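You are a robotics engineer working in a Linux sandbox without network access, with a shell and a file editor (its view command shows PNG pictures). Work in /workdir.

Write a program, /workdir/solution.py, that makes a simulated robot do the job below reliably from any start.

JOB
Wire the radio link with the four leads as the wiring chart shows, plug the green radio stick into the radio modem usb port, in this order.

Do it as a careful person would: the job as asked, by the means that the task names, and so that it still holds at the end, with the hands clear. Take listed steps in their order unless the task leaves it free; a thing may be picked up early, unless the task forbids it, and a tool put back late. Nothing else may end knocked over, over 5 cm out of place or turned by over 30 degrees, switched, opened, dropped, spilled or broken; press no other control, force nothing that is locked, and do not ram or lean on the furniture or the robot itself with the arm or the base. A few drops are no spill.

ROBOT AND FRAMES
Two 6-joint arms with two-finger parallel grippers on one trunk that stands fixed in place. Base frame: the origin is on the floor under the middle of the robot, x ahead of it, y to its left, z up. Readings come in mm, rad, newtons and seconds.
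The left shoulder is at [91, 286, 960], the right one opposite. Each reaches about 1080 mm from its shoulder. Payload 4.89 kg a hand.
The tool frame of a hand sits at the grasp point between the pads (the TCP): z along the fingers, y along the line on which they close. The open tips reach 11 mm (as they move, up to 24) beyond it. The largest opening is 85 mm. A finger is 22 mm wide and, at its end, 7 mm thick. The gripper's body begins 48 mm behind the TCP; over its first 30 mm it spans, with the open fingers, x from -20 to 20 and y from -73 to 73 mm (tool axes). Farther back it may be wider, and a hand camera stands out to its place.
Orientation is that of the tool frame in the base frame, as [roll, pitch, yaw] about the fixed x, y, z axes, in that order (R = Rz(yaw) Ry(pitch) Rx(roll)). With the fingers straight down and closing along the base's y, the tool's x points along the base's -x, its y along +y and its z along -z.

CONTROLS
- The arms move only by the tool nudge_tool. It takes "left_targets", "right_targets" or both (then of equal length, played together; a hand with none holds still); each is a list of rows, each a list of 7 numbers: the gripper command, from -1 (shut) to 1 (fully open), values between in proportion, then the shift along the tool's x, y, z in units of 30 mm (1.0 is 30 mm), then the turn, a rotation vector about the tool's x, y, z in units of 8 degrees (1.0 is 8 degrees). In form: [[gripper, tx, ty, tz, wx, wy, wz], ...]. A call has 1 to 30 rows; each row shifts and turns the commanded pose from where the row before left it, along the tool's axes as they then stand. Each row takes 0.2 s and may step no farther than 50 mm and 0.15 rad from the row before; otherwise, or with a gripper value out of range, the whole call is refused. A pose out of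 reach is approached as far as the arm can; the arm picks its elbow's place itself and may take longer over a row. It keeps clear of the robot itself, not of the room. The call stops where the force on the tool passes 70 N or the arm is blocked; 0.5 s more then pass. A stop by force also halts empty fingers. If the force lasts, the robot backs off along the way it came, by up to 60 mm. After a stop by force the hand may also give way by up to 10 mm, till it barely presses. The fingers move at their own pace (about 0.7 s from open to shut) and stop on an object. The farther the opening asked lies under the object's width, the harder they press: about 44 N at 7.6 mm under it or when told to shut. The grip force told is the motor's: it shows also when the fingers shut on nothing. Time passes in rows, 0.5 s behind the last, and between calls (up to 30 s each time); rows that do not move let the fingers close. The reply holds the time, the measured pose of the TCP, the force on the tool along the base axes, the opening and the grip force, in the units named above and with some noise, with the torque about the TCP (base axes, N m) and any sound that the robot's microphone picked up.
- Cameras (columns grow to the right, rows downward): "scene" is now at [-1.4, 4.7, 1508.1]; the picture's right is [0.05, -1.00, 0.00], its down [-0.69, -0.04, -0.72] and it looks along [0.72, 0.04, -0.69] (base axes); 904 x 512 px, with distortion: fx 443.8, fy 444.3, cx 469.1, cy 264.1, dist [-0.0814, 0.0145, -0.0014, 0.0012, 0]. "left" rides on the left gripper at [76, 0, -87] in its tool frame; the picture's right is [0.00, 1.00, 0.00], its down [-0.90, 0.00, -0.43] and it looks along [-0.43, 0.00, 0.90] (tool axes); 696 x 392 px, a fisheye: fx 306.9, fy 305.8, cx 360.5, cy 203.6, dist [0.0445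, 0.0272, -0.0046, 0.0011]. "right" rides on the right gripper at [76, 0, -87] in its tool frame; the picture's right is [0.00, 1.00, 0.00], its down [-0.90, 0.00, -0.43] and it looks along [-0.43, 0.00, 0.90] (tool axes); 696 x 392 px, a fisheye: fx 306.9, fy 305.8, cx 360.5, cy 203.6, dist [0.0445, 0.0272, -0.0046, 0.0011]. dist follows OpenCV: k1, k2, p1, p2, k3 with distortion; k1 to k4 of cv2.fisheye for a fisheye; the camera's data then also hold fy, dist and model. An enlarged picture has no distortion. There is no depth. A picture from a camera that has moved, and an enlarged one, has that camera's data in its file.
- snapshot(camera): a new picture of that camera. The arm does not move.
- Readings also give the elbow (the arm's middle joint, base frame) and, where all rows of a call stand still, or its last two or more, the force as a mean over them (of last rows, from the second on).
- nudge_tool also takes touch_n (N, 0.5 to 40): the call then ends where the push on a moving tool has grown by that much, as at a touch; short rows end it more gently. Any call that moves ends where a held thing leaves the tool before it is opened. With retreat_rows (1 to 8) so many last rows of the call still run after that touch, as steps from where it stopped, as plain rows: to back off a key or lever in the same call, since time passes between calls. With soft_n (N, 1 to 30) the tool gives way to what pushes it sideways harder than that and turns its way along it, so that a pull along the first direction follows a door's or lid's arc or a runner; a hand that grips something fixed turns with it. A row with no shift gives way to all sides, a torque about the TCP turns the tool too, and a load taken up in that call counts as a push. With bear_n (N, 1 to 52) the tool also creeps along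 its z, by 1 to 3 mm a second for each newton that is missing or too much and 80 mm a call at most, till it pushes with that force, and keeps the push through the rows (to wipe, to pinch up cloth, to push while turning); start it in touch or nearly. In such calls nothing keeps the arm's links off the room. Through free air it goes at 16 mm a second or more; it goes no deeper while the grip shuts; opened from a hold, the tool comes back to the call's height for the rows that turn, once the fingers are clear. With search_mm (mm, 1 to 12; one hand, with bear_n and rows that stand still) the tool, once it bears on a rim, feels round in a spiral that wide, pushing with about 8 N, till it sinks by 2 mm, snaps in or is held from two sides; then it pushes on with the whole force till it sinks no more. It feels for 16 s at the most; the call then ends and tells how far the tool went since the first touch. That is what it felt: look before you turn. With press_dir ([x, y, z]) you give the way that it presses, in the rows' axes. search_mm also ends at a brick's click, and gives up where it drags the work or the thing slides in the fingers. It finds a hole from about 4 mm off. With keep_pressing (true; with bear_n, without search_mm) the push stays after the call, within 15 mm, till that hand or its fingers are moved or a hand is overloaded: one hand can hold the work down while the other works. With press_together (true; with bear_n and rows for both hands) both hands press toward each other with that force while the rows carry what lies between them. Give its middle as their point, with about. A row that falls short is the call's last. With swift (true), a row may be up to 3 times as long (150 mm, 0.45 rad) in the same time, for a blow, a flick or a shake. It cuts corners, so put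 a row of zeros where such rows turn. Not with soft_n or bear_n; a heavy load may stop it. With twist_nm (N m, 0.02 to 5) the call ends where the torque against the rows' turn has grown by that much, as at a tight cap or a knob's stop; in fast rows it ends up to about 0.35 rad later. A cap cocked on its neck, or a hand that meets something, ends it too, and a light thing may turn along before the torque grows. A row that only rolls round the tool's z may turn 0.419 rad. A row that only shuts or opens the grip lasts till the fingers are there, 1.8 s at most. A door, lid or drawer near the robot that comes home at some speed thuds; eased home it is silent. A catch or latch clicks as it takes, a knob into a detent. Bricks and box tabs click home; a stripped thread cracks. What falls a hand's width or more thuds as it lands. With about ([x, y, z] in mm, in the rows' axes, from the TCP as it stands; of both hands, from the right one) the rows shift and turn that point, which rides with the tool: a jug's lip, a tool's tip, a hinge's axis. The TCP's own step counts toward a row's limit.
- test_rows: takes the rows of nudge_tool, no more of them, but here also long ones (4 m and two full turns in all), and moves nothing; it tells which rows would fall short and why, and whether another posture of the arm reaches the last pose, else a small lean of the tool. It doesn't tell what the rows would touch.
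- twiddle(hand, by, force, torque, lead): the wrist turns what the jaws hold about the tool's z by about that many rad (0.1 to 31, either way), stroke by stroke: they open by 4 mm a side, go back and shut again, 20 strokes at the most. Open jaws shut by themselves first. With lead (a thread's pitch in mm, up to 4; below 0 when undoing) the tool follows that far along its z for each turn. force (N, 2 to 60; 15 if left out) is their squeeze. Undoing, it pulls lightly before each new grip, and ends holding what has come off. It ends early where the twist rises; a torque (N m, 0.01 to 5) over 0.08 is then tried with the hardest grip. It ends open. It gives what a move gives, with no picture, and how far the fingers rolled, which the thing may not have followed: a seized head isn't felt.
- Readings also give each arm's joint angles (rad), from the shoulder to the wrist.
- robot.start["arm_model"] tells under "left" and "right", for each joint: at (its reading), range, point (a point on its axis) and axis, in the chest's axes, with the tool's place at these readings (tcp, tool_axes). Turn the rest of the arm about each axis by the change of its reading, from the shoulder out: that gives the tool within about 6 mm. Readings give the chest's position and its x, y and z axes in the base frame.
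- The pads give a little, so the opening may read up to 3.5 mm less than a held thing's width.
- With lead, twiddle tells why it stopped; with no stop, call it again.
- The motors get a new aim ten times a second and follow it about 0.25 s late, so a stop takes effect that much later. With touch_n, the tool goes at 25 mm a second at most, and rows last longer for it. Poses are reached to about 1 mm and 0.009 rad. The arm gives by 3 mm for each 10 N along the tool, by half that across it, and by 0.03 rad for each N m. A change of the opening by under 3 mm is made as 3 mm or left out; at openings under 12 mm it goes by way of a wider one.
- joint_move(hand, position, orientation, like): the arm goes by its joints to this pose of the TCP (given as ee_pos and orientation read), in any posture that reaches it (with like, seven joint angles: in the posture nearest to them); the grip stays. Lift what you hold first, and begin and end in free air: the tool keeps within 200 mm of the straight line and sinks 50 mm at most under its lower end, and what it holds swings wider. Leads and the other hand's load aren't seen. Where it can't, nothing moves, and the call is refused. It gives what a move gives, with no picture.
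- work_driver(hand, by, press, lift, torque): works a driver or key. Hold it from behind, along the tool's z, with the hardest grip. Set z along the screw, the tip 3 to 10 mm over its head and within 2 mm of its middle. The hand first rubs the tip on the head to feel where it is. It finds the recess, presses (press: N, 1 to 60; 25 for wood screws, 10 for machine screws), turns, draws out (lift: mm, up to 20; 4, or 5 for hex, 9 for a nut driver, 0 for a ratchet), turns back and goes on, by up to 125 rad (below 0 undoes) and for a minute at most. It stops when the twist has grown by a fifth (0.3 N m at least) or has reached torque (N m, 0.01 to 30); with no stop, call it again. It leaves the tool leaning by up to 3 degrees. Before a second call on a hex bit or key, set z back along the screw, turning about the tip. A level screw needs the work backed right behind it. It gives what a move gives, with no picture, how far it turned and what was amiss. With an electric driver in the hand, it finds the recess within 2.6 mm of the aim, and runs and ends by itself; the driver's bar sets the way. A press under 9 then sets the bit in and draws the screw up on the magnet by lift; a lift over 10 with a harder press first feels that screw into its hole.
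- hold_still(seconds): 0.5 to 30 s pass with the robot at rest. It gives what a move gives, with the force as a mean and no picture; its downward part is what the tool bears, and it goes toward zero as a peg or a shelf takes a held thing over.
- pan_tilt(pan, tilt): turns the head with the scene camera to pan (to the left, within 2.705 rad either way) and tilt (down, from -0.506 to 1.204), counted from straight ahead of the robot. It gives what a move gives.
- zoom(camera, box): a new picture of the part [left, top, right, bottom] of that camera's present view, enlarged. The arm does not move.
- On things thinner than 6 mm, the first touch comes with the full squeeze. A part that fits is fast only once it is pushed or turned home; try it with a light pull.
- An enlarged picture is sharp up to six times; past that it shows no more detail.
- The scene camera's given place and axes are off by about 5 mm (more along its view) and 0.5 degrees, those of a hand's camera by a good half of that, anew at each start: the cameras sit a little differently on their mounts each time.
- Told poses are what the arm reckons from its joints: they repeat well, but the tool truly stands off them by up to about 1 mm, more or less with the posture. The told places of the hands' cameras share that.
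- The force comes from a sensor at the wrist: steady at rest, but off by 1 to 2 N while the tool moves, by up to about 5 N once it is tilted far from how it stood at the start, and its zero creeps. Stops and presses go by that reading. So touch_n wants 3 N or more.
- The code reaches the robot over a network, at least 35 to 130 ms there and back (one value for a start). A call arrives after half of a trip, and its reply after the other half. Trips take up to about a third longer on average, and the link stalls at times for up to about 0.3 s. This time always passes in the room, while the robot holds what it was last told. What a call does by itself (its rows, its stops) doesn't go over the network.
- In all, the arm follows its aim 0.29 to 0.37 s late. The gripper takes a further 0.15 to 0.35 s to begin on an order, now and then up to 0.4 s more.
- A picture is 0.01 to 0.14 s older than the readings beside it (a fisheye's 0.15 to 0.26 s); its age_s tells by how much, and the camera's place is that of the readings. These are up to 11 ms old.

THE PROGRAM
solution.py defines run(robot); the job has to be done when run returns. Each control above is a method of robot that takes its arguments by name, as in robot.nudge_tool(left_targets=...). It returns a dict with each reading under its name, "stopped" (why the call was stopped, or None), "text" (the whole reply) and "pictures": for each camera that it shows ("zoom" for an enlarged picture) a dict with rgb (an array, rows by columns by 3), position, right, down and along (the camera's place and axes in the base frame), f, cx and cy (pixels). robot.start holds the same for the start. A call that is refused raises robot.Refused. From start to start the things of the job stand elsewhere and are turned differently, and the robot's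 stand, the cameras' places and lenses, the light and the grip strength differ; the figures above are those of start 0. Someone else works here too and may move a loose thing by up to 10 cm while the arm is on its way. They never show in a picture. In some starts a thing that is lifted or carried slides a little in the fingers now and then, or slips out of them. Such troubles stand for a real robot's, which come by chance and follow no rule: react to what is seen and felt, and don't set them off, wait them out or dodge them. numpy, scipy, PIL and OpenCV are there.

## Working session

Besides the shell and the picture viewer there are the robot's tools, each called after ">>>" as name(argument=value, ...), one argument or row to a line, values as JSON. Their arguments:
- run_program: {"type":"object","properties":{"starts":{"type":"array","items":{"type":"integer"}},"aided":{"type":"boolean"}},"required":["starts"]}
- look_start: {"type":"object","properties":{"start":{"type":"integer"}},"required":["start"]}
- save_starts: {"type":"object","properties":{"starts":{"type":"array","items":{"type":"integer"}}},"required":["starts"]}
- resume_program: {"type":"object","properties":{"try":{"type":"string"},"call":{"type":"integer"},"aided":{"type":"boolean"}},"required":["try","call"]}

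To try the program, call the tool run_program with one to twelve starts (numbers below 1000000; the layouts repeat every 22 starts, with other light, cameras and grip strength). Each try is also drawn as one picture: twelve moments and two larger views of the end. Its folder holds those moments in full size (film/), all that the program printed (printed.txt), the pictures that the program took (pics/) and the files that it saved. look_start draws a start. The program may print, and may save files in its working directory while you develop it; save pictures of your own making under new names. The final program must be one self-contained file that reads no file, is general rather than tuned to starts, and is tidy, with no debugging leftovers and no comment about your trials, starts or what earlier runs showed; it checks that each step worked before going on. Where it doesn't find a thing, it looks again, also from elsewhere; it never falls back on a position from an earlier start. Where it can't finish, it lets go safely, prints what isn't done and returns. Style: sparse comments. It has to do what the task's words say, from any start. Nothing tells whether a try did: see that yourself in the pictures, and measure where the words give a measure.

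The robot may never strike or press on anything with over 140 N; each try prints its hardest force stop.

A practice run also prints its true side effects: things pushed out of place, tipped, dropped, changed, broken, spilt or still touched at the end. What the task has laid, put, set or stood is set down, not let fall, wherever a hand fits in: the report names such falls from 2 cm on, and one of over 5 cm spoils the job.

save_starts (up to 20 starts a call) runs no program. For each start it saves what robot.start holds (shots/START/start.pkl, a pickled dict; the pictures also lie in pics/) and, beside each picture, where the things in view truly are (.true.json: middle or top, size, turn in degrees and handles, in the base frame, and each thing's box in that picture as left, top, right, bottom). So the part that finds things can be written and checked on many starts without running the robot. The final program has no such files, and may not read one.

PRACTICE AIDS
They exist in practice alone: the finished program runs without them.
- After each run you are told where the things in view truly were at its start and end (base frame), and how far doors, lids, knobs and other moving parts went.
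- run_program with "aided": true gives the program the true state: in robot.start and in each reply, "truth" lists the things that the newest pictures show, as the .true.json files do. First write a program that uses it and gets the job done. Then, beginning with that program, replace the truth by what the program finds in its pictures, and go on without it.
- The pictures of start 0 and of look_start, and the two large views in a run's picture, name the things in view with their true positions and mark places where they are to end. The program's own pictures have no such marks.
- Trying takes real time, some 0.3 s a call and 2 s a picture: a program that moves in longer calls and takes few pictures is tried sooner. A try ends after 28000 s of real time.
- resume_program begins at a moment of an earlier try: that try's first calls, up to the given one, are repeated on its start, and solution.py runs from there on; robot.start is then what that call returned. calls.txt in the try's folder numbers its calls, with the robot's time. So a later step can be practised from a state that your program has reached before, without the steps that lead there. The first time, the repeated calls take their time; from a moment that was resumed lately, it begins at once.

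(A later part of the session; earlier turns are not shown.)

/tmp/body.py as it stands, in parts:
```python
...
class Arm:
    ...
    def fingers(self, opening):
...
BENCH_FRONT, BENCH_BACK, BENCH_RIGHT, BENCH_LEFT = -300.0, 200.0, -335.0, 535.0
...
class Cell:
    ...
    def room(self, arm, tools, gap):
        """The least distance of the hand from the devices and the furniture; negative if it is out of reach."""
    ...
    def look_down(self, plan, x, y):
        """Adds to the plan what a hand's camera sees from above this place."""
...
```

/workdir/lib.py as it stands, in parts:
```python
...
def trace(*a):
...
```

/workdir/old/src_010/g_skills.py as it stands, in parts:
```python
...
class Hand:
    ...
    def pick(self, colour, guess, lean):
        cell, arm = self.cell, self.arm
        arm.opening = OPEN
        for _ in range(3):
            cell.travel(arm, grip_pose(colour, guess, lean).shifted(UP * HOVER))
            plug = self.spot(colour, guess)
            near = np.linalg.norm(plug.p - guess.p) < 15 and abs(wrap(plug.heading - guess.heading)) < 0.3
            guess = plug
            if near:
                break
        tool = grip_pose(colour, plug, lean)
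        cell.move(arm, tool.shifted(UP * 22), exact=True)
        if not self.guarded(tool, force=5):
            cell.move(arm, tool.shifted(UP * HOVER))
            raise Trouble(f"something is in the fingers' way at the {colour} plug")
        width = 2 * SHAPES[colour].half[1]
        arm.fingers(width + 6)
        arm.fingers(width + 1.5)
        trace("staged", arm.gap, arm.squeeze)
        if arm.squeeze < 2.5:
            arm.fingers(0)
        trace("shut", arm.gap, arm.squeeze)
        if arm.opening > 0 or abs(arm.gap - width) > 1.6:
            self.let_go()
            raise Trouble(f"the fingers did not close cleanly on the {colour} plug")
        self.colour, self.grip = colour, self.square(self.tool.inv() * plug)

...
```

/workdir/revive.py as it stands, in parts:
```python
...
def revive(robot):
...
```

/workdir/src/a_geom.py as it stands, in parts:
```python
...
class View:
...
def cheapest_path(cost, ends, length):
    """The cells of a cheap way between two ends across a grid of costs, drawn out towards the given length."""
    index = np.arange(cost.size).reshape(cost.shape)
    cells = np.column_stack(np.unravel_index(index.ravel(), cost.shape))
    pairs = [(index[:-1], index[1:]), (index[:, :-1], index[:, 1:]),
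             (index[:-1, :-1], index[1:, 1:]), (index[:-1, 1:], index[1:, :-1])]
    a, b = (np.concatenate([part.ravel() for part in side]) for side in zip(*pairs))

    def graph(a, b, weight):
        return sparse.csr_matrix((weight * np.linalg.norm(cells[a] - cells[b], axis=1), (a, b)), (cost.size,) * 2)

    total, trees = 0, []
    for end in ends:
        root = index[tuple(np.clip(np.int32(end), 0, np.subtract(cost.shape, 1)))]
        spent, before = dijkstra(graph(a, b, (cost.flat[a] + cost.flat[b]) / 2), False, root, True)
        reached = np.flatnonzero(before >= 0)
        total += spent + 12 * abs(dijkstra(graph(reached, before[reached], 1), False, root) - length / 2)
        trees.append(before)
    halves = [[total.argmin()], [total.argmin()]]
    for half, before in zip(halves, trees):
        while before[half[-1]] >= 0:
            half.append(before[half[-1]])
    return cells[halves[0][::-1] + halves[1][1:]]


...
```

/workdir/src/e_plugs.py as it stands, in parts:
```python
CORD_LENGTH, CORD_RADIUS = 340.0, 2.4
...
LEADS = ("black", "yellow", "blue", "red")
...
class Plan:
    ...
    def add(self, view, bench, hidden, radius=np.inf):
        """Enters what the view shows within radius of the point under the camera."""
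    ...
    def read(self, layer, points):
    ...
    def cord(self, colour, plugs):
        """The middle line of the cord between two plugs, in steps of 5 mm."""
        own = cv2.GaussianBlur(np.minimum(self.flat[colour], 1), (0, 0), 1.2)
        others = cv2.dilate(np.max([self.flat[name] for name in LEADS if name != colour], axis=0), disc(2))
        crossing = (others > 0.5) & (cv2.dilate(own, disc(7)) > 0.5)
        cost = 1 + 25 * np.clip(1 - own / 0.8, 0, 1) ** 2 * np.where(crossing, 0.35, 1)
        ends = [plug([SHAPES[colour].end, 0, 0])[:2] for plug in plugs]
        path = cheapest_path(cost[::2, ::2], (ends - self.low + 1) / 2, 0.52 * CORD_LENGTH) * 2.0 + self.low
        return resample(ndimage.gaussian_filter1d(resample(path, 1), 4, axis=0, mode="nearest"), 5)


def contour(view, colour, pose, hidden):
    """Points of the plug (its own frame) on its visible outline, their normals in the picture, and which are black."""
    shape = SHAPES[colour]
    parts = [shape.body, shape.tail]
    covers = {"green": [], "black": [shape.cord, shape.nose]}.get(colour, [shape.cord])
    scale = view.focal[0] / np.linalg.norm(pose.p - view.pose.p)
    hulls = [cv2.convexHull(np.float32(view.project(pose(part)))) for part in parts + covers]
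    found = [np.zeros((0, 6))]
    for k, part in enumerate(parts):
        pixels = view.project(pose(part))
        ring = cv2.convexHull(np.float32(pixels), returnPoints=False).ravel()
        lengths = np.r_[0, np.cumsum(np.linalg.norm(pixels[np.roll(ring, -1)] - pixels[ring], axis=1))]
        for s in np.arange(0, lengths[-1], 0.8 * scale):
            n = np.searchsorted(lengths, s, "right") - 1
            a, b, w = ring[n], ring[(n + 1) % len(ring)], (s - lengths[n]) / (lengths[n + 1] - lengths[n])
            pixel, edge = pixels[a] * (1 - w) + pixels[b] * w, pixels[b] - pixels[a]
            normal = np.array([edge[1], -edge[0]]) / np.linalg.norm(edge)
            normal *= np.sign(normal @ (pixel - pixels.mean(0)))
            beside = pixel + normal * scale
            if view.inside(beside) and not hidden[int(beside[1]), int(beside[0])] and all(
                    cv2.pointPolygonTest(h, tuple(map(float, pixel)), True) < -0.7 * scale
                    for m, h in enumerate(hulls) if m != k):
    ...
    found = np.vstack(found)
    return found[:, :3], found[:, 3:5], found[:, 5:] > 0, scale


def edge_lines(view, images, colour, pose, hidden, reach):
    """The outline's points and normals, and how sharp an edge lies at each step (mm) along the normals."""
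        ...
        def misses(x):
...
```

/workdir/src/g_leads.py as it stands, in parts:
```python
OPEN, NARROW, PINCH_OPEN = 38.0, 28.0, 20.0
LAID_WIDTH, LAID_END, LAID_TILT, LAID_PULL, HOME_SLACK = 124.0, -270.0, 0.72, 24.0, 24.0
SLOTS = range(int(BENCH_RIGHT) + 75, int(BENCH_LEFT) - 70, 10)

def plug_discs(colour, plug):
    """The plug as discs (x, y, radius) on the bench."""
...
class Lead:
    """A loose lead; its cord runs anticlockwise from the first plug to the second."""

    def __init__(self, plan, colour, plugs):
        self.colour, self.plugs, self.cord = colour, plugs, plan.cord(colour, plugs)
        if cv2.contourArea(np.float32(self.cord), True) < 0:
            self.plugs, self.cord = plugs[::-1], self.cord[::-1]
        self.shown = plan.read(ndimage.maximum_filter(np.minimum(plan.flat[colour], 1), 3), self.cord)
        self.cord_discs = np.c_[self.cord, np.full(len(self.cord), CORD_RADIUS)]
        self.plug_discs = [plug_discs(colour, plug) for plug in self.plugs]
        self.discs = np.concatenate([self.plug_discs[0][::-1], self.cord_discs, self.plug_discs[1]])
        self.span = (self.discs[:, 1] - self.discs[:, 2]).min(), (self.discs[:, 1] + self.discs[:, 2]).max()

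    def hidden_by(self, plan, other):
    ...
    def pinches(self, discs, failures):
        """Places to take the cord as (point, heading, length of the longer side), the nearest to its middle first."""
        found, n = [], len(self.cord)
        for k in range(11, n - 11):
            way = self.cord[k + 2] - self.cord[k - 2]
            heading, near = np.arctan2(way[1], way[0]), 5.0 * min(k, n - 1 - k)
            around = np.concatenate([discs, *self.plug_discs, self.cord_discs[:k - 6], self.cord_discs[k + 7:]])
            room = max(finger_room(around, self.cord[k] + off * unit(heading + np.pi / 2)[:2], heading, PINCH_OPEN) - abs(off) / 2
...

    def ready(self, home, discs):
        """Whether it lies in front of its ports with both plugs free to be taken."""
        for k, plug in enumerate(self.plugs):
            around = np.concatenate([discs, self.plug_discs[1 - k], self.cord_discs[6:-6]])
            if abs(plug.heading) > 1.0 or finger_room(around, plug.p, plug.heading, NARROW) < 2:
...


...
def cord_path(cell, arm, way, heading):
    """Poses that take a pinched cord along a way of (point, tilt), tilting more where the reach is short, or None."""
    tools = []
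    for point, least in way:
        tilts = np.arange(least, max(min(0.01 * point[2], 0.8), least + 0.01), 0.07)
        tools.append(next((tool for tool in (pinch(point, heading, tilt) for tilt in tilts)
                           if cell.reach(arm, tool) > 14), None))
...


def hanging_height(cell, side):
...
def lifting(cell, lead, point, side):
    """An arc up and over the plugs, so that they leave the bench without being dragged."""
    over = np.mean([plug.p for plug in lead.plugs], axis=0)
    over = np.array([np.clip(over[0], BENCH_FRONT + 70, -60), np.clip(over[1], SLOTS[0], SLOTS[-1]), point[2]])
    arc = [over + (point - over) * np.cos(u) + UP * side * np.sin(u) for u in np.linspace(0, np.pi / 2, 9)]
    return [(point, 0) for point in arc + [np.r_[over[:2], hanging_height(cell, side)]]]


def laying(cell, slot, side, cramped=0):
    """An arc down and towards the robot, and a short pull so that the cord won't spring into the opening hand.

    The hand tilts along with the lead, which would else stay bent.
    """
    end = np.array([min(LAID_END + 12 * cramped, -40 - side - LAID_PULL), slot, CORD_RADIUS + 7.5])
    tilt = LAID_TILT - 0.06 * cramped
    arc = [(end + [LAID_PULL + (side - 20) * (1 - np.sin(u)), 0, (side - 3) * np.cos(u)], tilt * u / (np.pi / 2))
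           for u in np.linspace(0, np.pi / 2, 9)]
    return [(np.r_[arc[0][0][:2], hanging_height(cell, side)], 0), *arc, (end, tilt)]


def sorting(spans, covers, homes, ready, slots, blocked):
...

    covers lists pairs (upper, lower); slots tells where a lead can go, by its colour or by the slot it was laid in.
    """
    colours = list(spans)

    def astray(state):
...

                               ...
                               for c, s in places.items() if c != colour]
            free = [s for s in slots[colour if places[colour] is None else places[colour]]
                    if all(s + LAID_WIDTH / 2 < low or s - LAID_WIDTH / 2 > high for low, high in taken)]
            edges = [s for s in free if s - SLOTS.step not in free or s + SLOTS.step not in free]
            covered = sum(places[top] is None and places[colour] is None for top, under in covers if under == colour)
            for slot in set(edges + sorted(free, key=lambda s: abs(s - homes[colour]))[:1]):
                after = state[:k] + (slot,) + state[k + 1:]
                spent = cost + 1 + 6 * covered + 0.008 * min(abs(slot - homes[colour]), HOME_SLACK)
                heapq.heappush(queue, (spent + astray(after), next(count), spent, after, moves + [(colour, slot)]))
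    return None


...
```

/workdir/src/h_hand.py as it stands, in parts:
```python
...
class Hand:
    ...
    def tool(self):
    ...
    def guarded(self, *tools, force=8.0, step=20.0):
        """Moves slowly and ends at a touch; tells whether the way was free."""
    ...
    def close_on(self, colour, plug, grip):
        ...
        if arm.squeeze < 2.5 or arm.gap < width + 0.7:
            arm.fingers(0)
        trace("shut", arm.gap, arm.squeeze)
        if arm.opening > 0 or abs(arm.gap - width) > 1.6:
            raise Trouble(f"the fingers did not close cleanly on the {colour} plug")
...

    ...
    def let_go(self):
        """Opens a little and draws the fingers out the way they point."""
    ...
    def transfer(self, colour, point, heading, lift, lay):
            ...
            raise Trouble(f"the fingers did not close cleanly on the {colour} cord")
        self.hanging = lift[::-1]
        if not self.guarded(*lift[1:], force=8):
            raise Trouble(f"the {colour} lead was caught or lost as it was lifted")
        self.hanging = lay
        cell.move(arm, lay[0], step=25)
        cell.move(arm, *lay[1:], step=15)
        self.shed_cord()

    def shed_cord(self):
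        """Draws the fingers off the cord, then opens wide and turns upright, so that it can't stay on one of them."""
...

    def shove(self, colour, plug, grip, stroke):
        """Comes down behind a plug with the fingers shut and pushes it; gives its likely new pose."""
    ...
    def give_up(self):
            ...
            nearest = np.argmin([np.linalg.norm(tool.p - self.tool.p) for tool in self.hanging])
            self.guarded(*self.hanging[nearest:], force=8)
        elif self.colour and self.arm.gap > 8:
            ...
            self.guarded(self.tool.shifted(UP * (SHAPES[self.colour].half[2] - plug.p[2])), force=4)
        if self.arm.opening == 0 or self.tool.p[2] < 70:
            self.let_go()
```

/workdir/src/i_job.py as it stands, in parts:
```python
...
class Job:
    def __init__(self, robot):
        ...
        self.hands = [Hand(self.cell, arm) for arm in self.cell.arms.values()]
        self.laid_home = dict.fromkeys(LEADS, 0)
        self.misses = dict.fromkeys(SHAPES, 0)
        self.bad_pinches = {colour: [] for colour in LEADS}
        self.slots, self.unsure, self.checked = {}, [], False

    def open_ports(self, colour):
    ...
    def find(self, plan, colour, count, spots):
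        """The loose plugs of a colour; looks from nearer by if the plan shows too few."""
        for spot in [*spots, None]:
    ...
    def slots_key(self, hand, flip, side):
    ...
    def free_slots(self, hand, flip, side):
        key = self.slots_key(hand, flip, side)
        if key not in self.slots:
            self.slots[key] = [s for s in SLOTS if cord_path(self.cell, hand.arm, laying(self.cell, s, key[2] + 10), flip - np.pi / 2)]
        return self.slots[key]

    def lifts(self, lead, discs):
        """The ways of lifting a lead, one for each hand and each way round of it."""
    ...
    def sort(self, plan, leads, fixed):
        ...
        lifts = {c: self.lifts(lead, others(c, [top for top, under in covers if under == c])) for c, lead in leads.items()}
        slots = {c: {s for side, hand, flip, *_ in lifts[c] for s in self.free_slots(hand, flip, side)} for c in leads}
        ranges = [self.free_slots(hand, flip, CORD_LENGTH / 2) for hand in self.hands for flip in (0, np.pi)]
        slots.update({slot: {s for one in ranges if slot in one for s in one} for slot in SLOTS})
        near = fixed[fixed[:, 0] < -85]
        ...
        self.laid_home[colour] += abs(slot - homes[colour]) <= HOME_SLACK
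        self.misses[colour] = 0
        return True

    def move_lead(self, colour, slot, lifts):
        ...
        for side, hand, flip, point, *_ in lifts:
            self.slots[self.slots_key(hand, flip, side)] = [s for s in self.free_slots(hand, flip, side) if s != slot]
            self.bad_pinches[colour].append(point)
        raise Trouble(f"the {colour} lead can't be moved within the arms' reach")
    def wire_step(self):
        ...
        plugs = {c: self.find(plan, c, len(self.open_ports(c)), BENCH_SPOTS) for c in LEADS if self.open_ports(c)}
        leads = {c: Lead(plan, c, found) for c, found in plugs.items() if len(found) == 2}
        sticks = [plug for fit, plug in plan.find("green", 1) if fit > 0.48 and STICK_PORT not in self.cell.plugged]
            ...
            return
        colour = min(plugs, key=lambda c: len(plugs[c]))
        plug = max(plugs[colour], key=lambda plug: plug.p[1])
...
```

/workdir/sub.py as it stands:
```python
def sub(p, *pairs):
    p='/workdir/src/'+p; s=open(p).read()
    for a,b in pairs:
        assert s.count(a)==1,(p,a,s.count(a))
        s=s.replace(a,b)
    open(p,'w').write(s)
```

View /workdir/v/a.png

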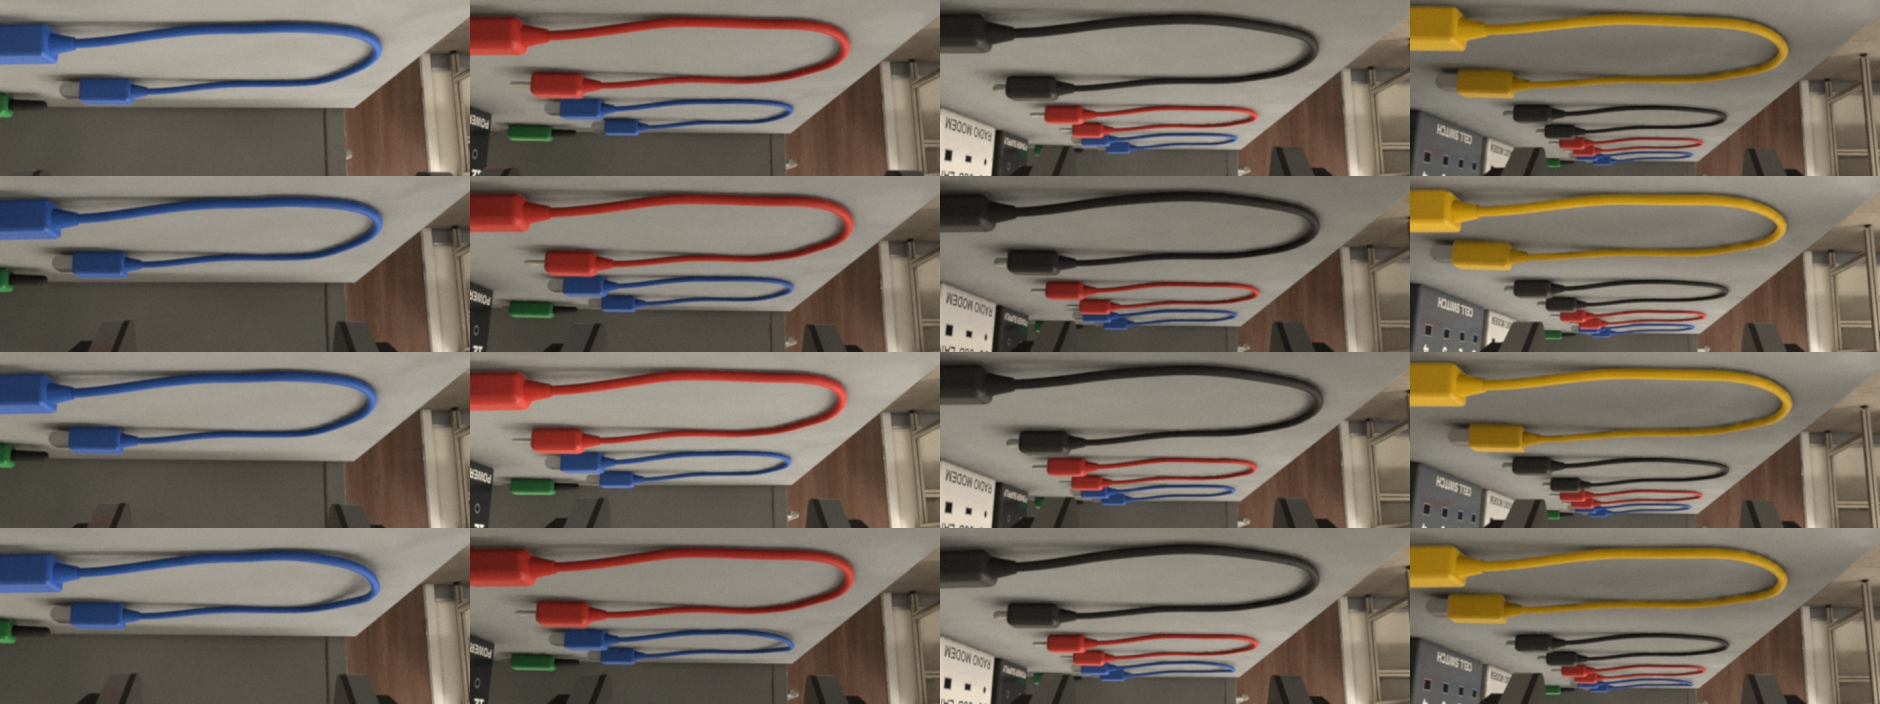

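```bash
cd /workdir
python3 - <<'E'
from sub import sub
s=open('src/h_hand.py').read()
a=s.index('        self.shed_cord()\n'); b=s.index('    def shove(')
s=s[:a]+'        arm.opening = OPEN\n        self.let_go()\n\n'+s[b:]
s=s.replace('''        if self.arm.opening == 0 or self.tool.p[2] < 70:
            self.let_go()''','''        if self.arm.opening == 0 or self.tool.p[2] < 70:
            if self.hanging and self.cell.room(self.arm, [self.tool], round(OPEN)) > 3:
                self.arm.opening = OPEN
            self.let_go()''')
s=s.replace('''        arm.fingers(0)
        trace("pinched", arm.gap, arm.squeeze)
''','''        self.hanging = lift[::-1]
        arm.fingers(0)
        trace("pinched", arm.gap, arm.squeeze)
''').replace('''        self.hanging = lift[::-1]
        if not self.guarded(*lift[1:]''','''        if not self.guarded(*lift[1:]''')
s=s.replace('''            self.guarded(*self.hanging[nearest:], force=8)''','''            self.guarded(*self.hanging[nearest:], force=5)''')
open('src/h_hand.py','w').write(s)
sub('a_geom.py',('''    """The cells of a cheap way between two ends across a grid of costs, drawn out towards the given length."""''',
'''    """The cells of a cheap way across a grid of costs, between two ends or from one, drawn out towards the given length."""'''),
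('''        total += spent + 12 * abs(dijkstra(graph(reached, before[reached], 1), False, root) - length / 2)
        trees.append(before)
    halves = [[total.argmin()], [total.argmin()]]
''','''        gone = dijkstra(graph(reached, before[reached], 1), False, root)
        total += spent + (12 * abs(gone - length / 2) if len(ends) == 2 else 4 * abs(gone - length))
        trees.append(before)
    halves = [[total.argmin()], [total.argmin()]]
'''))
sub('e_plugs.py',('"""The middle line of the cord between two plugs, in steps of 5 mm."""','"""The middle line of the cord between two plugs, or as far as it shows from one, in steps of 5 mm."""'))
sub('g_leads.py',('LAID_WIDTH, LAID_END, LAID_TILT, LAID_PULL, HOME_SLACK = 124.0, -270.0, 0.72, 24.0, 24.0','LAID_WIDTH, LAID_END, LAID_PULL, HOME_SLACK = 120.0, -270.0, 24.0, 24.0'),
('SLOTS = range(int(BENCH_RIGHT) + 75, int(BENCH_LEFT) - 70, 10)','SLOTS = range(int(BENCH_RIGHT) + 85, int(BENCH_LEFT) - 80, 10)'),
('''    """A loose lead; its cord runs anticlockwise from the first plug to the second."""

    def __init__(self, plan, colour, plugs):
        self.colour, self.plugs, self.cord = colour, plugs, plan.cord(colour, plugs)
        if cv2.contourArea(np.float32(self.cord), True) < 0:
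            self.plugs, self.cord = plugs[::-1], self.cord[::-1]
''','''    """A loose lead with the one or two of its plugs that are in sight; its cord runs from the first."""

    def __init__(self, plan, colour, plugs):
        self.colour, self.plugs, self.cord = colour, plugs, plan.cord(colour, plugs)
        self.sense = 1 if cv2.contourArea(np.float32(self.cord), True) > 0 else -1
'''),
('''np.concatenate([self.plug_discs[0][::-1], self.cord_discs, self.plug_discs[1]])''','''np.concatenate([self.plug_discs[0][::-1], self.cord_discs, *self.plug_discs[1:]])'''),
('''        """Places to take the cord as (point, heading, length of the longer side), the nearest to its middle first."""
        found, n = [], len(self.cord)
        for k in range(11, n - 11):
            way = self.cord[k + 2] - self.cord[k - 2]
            heading, near = np.arctan2(way[1], way[0]), 5.0 * min(k, n - 1 - k)
''','''        """Places to take the cord as (point, anticlockwise heading, length of the longer side), the best first."""
        found, n = [], len(self.cord)
        length = 5.0 * (n - 1) if len(self.plugs) == 2 else CORD_LENGTH
        for k in range(11, min(n - 4, round(length / 5) - 10)):
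            way = self.sense * (self.cord[k + 2] - self.cord[k - 2])
            heading, near = np.arctan2(way[1], way[0]), min(5.0 * k, length - 5.0 * k)
'''),
('''        for k, plug in enumerate(self.plugs):
''','''        if len(self.plugs) < 2:
            return False
        for k, plug in enumerate(self.plugs):
'''),
('''    """Poses that take a pinched cord along a way of (point, tilt), tilting more where the reach is short, or None."""
    tools = []
    for point, least in way:
        tilts = np.arange(least, max(min(0.01 * point[2], 0.8), least + 0.01), 0.07)
''','''    """Poses that take a pinched cord along a way, tilting the hand where the reach is short, or None."""
    tools = []
    for point in way:
        tilts = np.arange(0, min(0.01 * point[2], 0.8), 0.07)
'''),
('''    over = np.mean([plug.p for plug in lead.plugs], axis=0)
''','''    over = np.mean([*(plug.p[:2] for plug in lead.plugs), lead.cord[-1]][:2], axis=0)
'''),
('''    return [(point, 0) for point in arc + [np.r_[over[:2], hanging_height(cell, side)]]]''','''    return [*arc, np.r_[over[:2], hanging_height(cell, side)]]'''),
('''    """An arc down and towards the robot, and a short pull so that the cord won't spring into the opening hand.

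    The hand tilts along with the lead, which would else stay bent.
    """
    end = np.array([min(LAID_END + 12 * cramped, -40 - side - LAID_PULL), slot, CORD_RADIUS + 7.5])
    tilt = LAID_TILT - 0.06 * cramped
    arc = [(end + [LAID_PULL + (side - 20) * (1 - np.sin(u)), 0, (side - 3) * np.cos(u)], tilt * u / (np.pi / 2))
           for u in np.linspace(0, np.pi / 2, 9)]
    return [(np.r_[arc[0][0][:2], hanging_height(cell, side)], 0), *arc, (end, tilt)]
''','''    """An arc down and towards the robot, then a short pull that leaves the lead flat and without strain."""
    end = np.array([min(LAID_END + 12 * cramped, -40 - side - LAID_PULL), slot, CORD_RADIUS + 7.5])
    arc = [end + [LAID_PULL + (side - 20) * (1 - np.sin(u)), 0, (side - 3) * np.cos(u)] for u in np.linspace(0, np.pi / 2, 9)]
    return [np.r_[arc[0][:2], hanging_height(cell, side)], *arc, end]


def splay(side):
    """How much farther a lead may spread to one side when it is held off its middle."""
    return 1.3 * max(side - CORD_LENGTH / 2 - 5, 0)
'''),
('''    covers lists pairs (upper, lower); slots tells where a lead can go, by its colour or by the slot it was laid in.
''','''    covers lists pairs (upper, lower). slots tells where a lead can go and with what splay,
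    by its colour or by the slot it was laid in.
'''),
('''            free = [s for s in slots[colour if places[colour] is None else places[colour]]
                    if all(s + LAID_WIDTH / 2 < low or s - LAID_WIDTH / 2 > high for low, high in taken)]
            edges = [s for s in free if s - SLOTS.step not in free or s + SLOTS.step not in free]
            covered = sum(places[top] is None and places[colour] is None for top, under in covers if under == colour)
            for slot in set(edges + sorted(free, key=lambda s: abs(s - homes[colour]))[:1]):
                after = state[:k] + (slot,) + state[k + 1:]
                spent = cost + 1 + 6 * covered + 0.008 * min(abs(slot - homes[colour]), HOME_SLACK)
                heapq.heappush(queue, (spent + astray(after), next(count), spent, after, moves + [(colour, slot)]))
''','''            splays = slots[colour if places[colour] is None else places[colour]]
            gaps = {s: min((max(low - s, s - high) for low, high in taken), default=999) - LAID_WIDTH / 2 for s in splays}
            free = {s: 0.008 * min(abs(s - homes[colour]), HOME_SLACK) + 0.015 * (splays[s] + max(14 + splays[s] - gap, 0))
                    for s, gap in gaps.items() if gap > 0}
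            edges = [s for s in free if s - SLOTS.step not in free or s + SLOTS.step not in free]
            at_home = sorted((s for s in free if abs(s - homes[colour]) <= HOME_SLACK), key=free.get)
            covered = sum(places[top] is None and places[colour] is None for top, under in covers if under == colour)
            for slot in set(edges + at_home[:1]):
                after = state[:k] + (slot,) + state[k + 1:]
                spent = cost + 1 + 6 * covered + free[slot]
                heapq.heappush(queue, (spent + 1.2 * astray(after), next(count), spent, after, moves + [(colour, slot)]))
'''))
sub('i_job.py',('''        self.laid_home = dict.fromkeys(LEADS, 0)
''','''        self.laid_home = dict.fromkeys(LEADS, 0)
        self.laid = {colour: [] for colour in LEADS}
'''),
('''self.slots, self.unsure, self.checked = {}, [], False''','''self.slots, self.sought, self.unsure, self.checked = {}, set(), [], False'''),
('''        """The loose plugs of a colour; looks from nearer by if the plan shows too few."""''','''        """The loose plugs of a colour. With too few it looks from nearer by, then in the ports, then makes do."""'''),
('''                return found
            if spot:
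                self.cell.look_down(plan, *spot)
''','''                self.sought.discard(colour)
                return found
            if spot:
                self.cell.look_down(plan, *spot)
        if found and colour in self.sought:
            return found
        self.sought.add(colour)
'''),
('''        return self.slots[key]
''','''        return [s for s in self.slots[key] if SLOTS[0] + splay(side) <= s <= SLOTS[-1] - splay(side)]
'''),
('''        slots = {c: {s for side, hand, flip, *_ in lifts[c] for s in self.free_slots(hand, flip, side)} for c in leads}
''','''        slots = {c: {s: splay(side) for side, hand, flip, *_ in lifts[c][::-1] for s in self.free_slots(hand, flip, side)
                     if self.laid[c][-3:].count(s) < 2} for c in leads}
'''),
('''slots.update({slot: {s for one in ranges if slot in one for s in one} for slot in SLOTS})''','''slots.update({slot: {s: 0 for one in ranges if slot in one for s in one} for slot in SLOTS})'''),
('''        self.misses[colour] = 0
        return True
''','''        self.laid[colour].append(slot)
        self.misses[colour] = 0
        return True
'''),
('''            self.slots[self.slots_key(hand, flip, side)] = [s for s in self.free_slots(hand, flip, side) if s != slot]
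''','''            key = self.slots_key(hand, flip, side)
            self.slots[key] = [s for s in self.slots[key] if s != slot]
'''),
('''if len(found) == 2}''','''if len(self.open_ports(c)) == 2}'''),
('''key=lambda c: len(plugs[c]))''','''key=lambda c: len(self.open_ports(c)))'''))
E
./build.sh; cat t_plan.py
```

```text
import os,sys,time,pickle; os.environ['OFFLINE']='0'
import lib; from lib import *
from mont import mont
B=pickle.load(open('benches.pkl','rb'))
class Fake:
    def __init__(s,k): s.start=pickle.load(open(f'shots/{k}/start.pkl','rb'))
log=[]
lib.trace=lambda *a: log.append(" ".join(map(lib._fmt,a)))
Hand.transfer=lambda *a: None; Hand.plug_in=lambda *a: None; Hand.shove=lambda s,c,p,g,st: p.shifted(p.R@st*0.5); Hand.inspect=lambda *a: True; Hand.hover_over=lambda s,c,p,g: p
Cell.look_down=lambda *a: None
for k in map(int,sys.argv[1:]) if sys.argv[1:] else range(22):
    r=Fake(k); job=Job(r); c=job.cell; c.bench=Pose.level(B[k][0],B[k][1])
    v=View(r.start['pictures']['scene']); v.pose=Pose(B[k][2],B[k][3])
    plan=Plan((-380,-375),(200,560)); plan.add(v,c.bench,np.zeros(v.rgb.shape[:2],np.uint8))
    c.overview=lambda: plan
    log.clear(); t=time.time()
    try: job.wire_step()
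    except Trouble as e: log.append('TROUBLE '+str(e))
    try: job.stick_step()
    except Trouble as e: log.append('TROUBLE '+str(e))
    print(k,round(time.time()-t,1),*[l.replace("'","") for l in log if not l.startswith(('found','touch'))],sep='\n   ')
```

```bash
cd /workdir && sed -i 's/^Cell.look_down=lambda \*a: None/Cell.look_down=lambda *a: None; Arm.can_follow=lambda *a: True; Hand.close_on=lambda *a: None/; s/    try: job.stick_step()/    try: pass/' t_plan.py && sed -i "s/if not l.startswith(('found','touch'))\],sep='\\\\n   ')/if not l.startswith(('found','touch','covers'))])/" t_plan.py && (OMP_NUM_THREADS=1 python3 t_plan.py 0 1 2 3 4 5 6 7 8 9 10 > /tmp/p1 & OMP_NUM_THREADS=1 python3 t_plan.py 11 12 13 14 15 16 17 18 19 20 21 > /tmp/p2; wait; cat /tmp/p1 /tmp/p2 | sed -E 's/\{.*\}//; s/[(),]//g; s/ellow|lack|lue|ed //g' | cut -c1-170)
```

```text
0 9.4 moves [b 450 r-50 b 290 y 150 r-160 b 0]  transfer b 450 left [-207.1 457.9 2.4] 170.00 0
1 4.4 moves [y -50 r-180 b 450 b 310 y 150 b 0]  transfer y -50 left [-275.9 -177.8 2.4] 170.00 0
2 6.7 moves [b 450 r320 y 150 r-160 b 310 b 0]  transfer b 450 left [-235.4 361.9 2.4] 175.00 0
3 7.0 moves [b 430 y 10 r-160 b 300 y 150 b 0 b 310]  transfer b 430 left [-234.5 72.5 2.4] 185.00 0
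4 9.2 moves [y 450 b -250 b -20 b 310 r-160 y 150]  transfer y 450 left [-345.1 -64.6 2.4] 175.00 0
11 8.1 moves [y 140 b 450 r-180 b 300 b 0]  transfer y 140 left [-319.3 -130.8 2.4] 175.00 0
12 6.9 moves [y 380]  transfer y 380 left [-294.1 -171.2 2.4] 175.00 0
13 9.5 moves [y 450 r-160 b 140 b 300 b 0 y 150]  transfer y 450 left [-237.7 -185.8 2.4] 175.00 0
14 9.2 moves [r450 y 150 b -250 b 300 b 0 r-160]  transfer r450 left [-227.5 114.5 2.4] 170.00 0
15 9.1 moves [y 170 r-160 b 450 b 310 b 0]  transfer y 170 left [-285.6 -241.0 2.4] 175.00 0Traceback (most recent call last):
  File "/workdir/t_plan.py", line 17, in <module>
    try: job.wire_step()
         ~~~~~~~~~~~~~^^
  File "/workdir/lib.py", line 1546, in wire_step
    if len(leads) == len(plugs) and (any(self.clear_stick(s, leads) for s in sticks) or self.sort(plan, leads, fixed)):
                                     ~~~^^^^^^^^^^^^^^^^^^^^^^^^^^^^^^^^^^^^^^^^^^^^
  File "/workdir/lib.py", line 1546, in <genexpr>
    if len(leads) == len(plugs) and (any(self.clear_stick(s, leads) for s in sticks) or self.sort(plan, leads, fixed)):
                                         ~~~~~~~~~~~~~~~~^^^^^^^^^^
  File "/workdir/lib.py", line 1459, in clear_stick
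    places = [place for place in places if self.cell.room(hand.arm, [place * hand.grip.inv()], 32) > 4]
                                                                             ^^^^^^^^^^^^^
AttributeError: 'NoneType' object has no attribute 'inv'
Traceback (most recent call last):
  File "/workdir/t_plan.py", line 17, in <module>
    try: job.wire_step()
         ~~~~~~~~~~~~~^^
  File "/workdir/lib.py", line 1546, in wire_step
    if len(leads) == len(plugs) and (any(self.clear_stick(s, leads) for s in sticks) or self.sort(plan, leads, fixed)):
                                     ~~~^^^^^^^^^^^^^^^^^^^^^^^^^^^^^^^^^^^^^^^^^^^^
  File "/workdir/lib.py", line 1546, in <genexpr>
    if len(leads) == len(plugs) and (any(self.clear_stick(s, leads) for s in sticks) or self.sort(plan, leads, fixed)):
                                         ~~~~~~~~~~~~~~~~^^^^^^^^^^
  File "/workdir/lib.py", line 1459, in clear_stick
    places = [place for place in places if self.cell.room(hand.arm, [place * hand.grip.inv()], 32) > 4]
                                                                             ^^^^^^^^^^^^^
AttributeError: 'NoneType' object has no attribute 'inv'
```

```bash
cd /workdir && ls && wc -l src/*.py
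```

```text
__pycache__
benches.pkl
build.sh
cam.py
lg.sh
lib.py
lv.sh
mont.py
old
ov.py
pics
pushes.py
revive.py
runs
shots
solution.py
src
start0
stash.py
sub.py
t2.py
t_ant.py
t_ba.py
t_ba2.py
t_close.py
t_cross.py
t_find.py
t_fit.py
t_guess.py
t_hand.py
t_inhand.py
t_lay.py
t_lift.py
t_over.py
t_pinch.py
t_plan.py
t_shape.py
t_skew.py
t_skew2.py
t_stick.py
t_stick2.py
t_stick3.py
t_stick4.py
t_survey.py
t_survey2.py
transfers.pkl
v
   147 src/a_geom.py
   136 src/b_bench.py
   131 src/c_arm.py
    76 src/d_hand.py
   245 src/e_plugs.py
   161 src/f_cell.py
   171 src/g_leads.py
   272 src/h_hand.py
   294 src/i_job.py
    43 src/x_base.py
    50 src/x_close.py
    20 src/x_flip.py
    15 src/x_hand.py
    43 src/x_hang.py
    22 src/x_rel.py
    34 src/x_rows.py
    49 src/x_script.py
    15 src/x_slots.py
    12 src/x_stick.py
    45 src/x_survey.py
    12 src/x_t.py
    30 src/x_var.py
    49 src/z_trace.py
  2072 total
```

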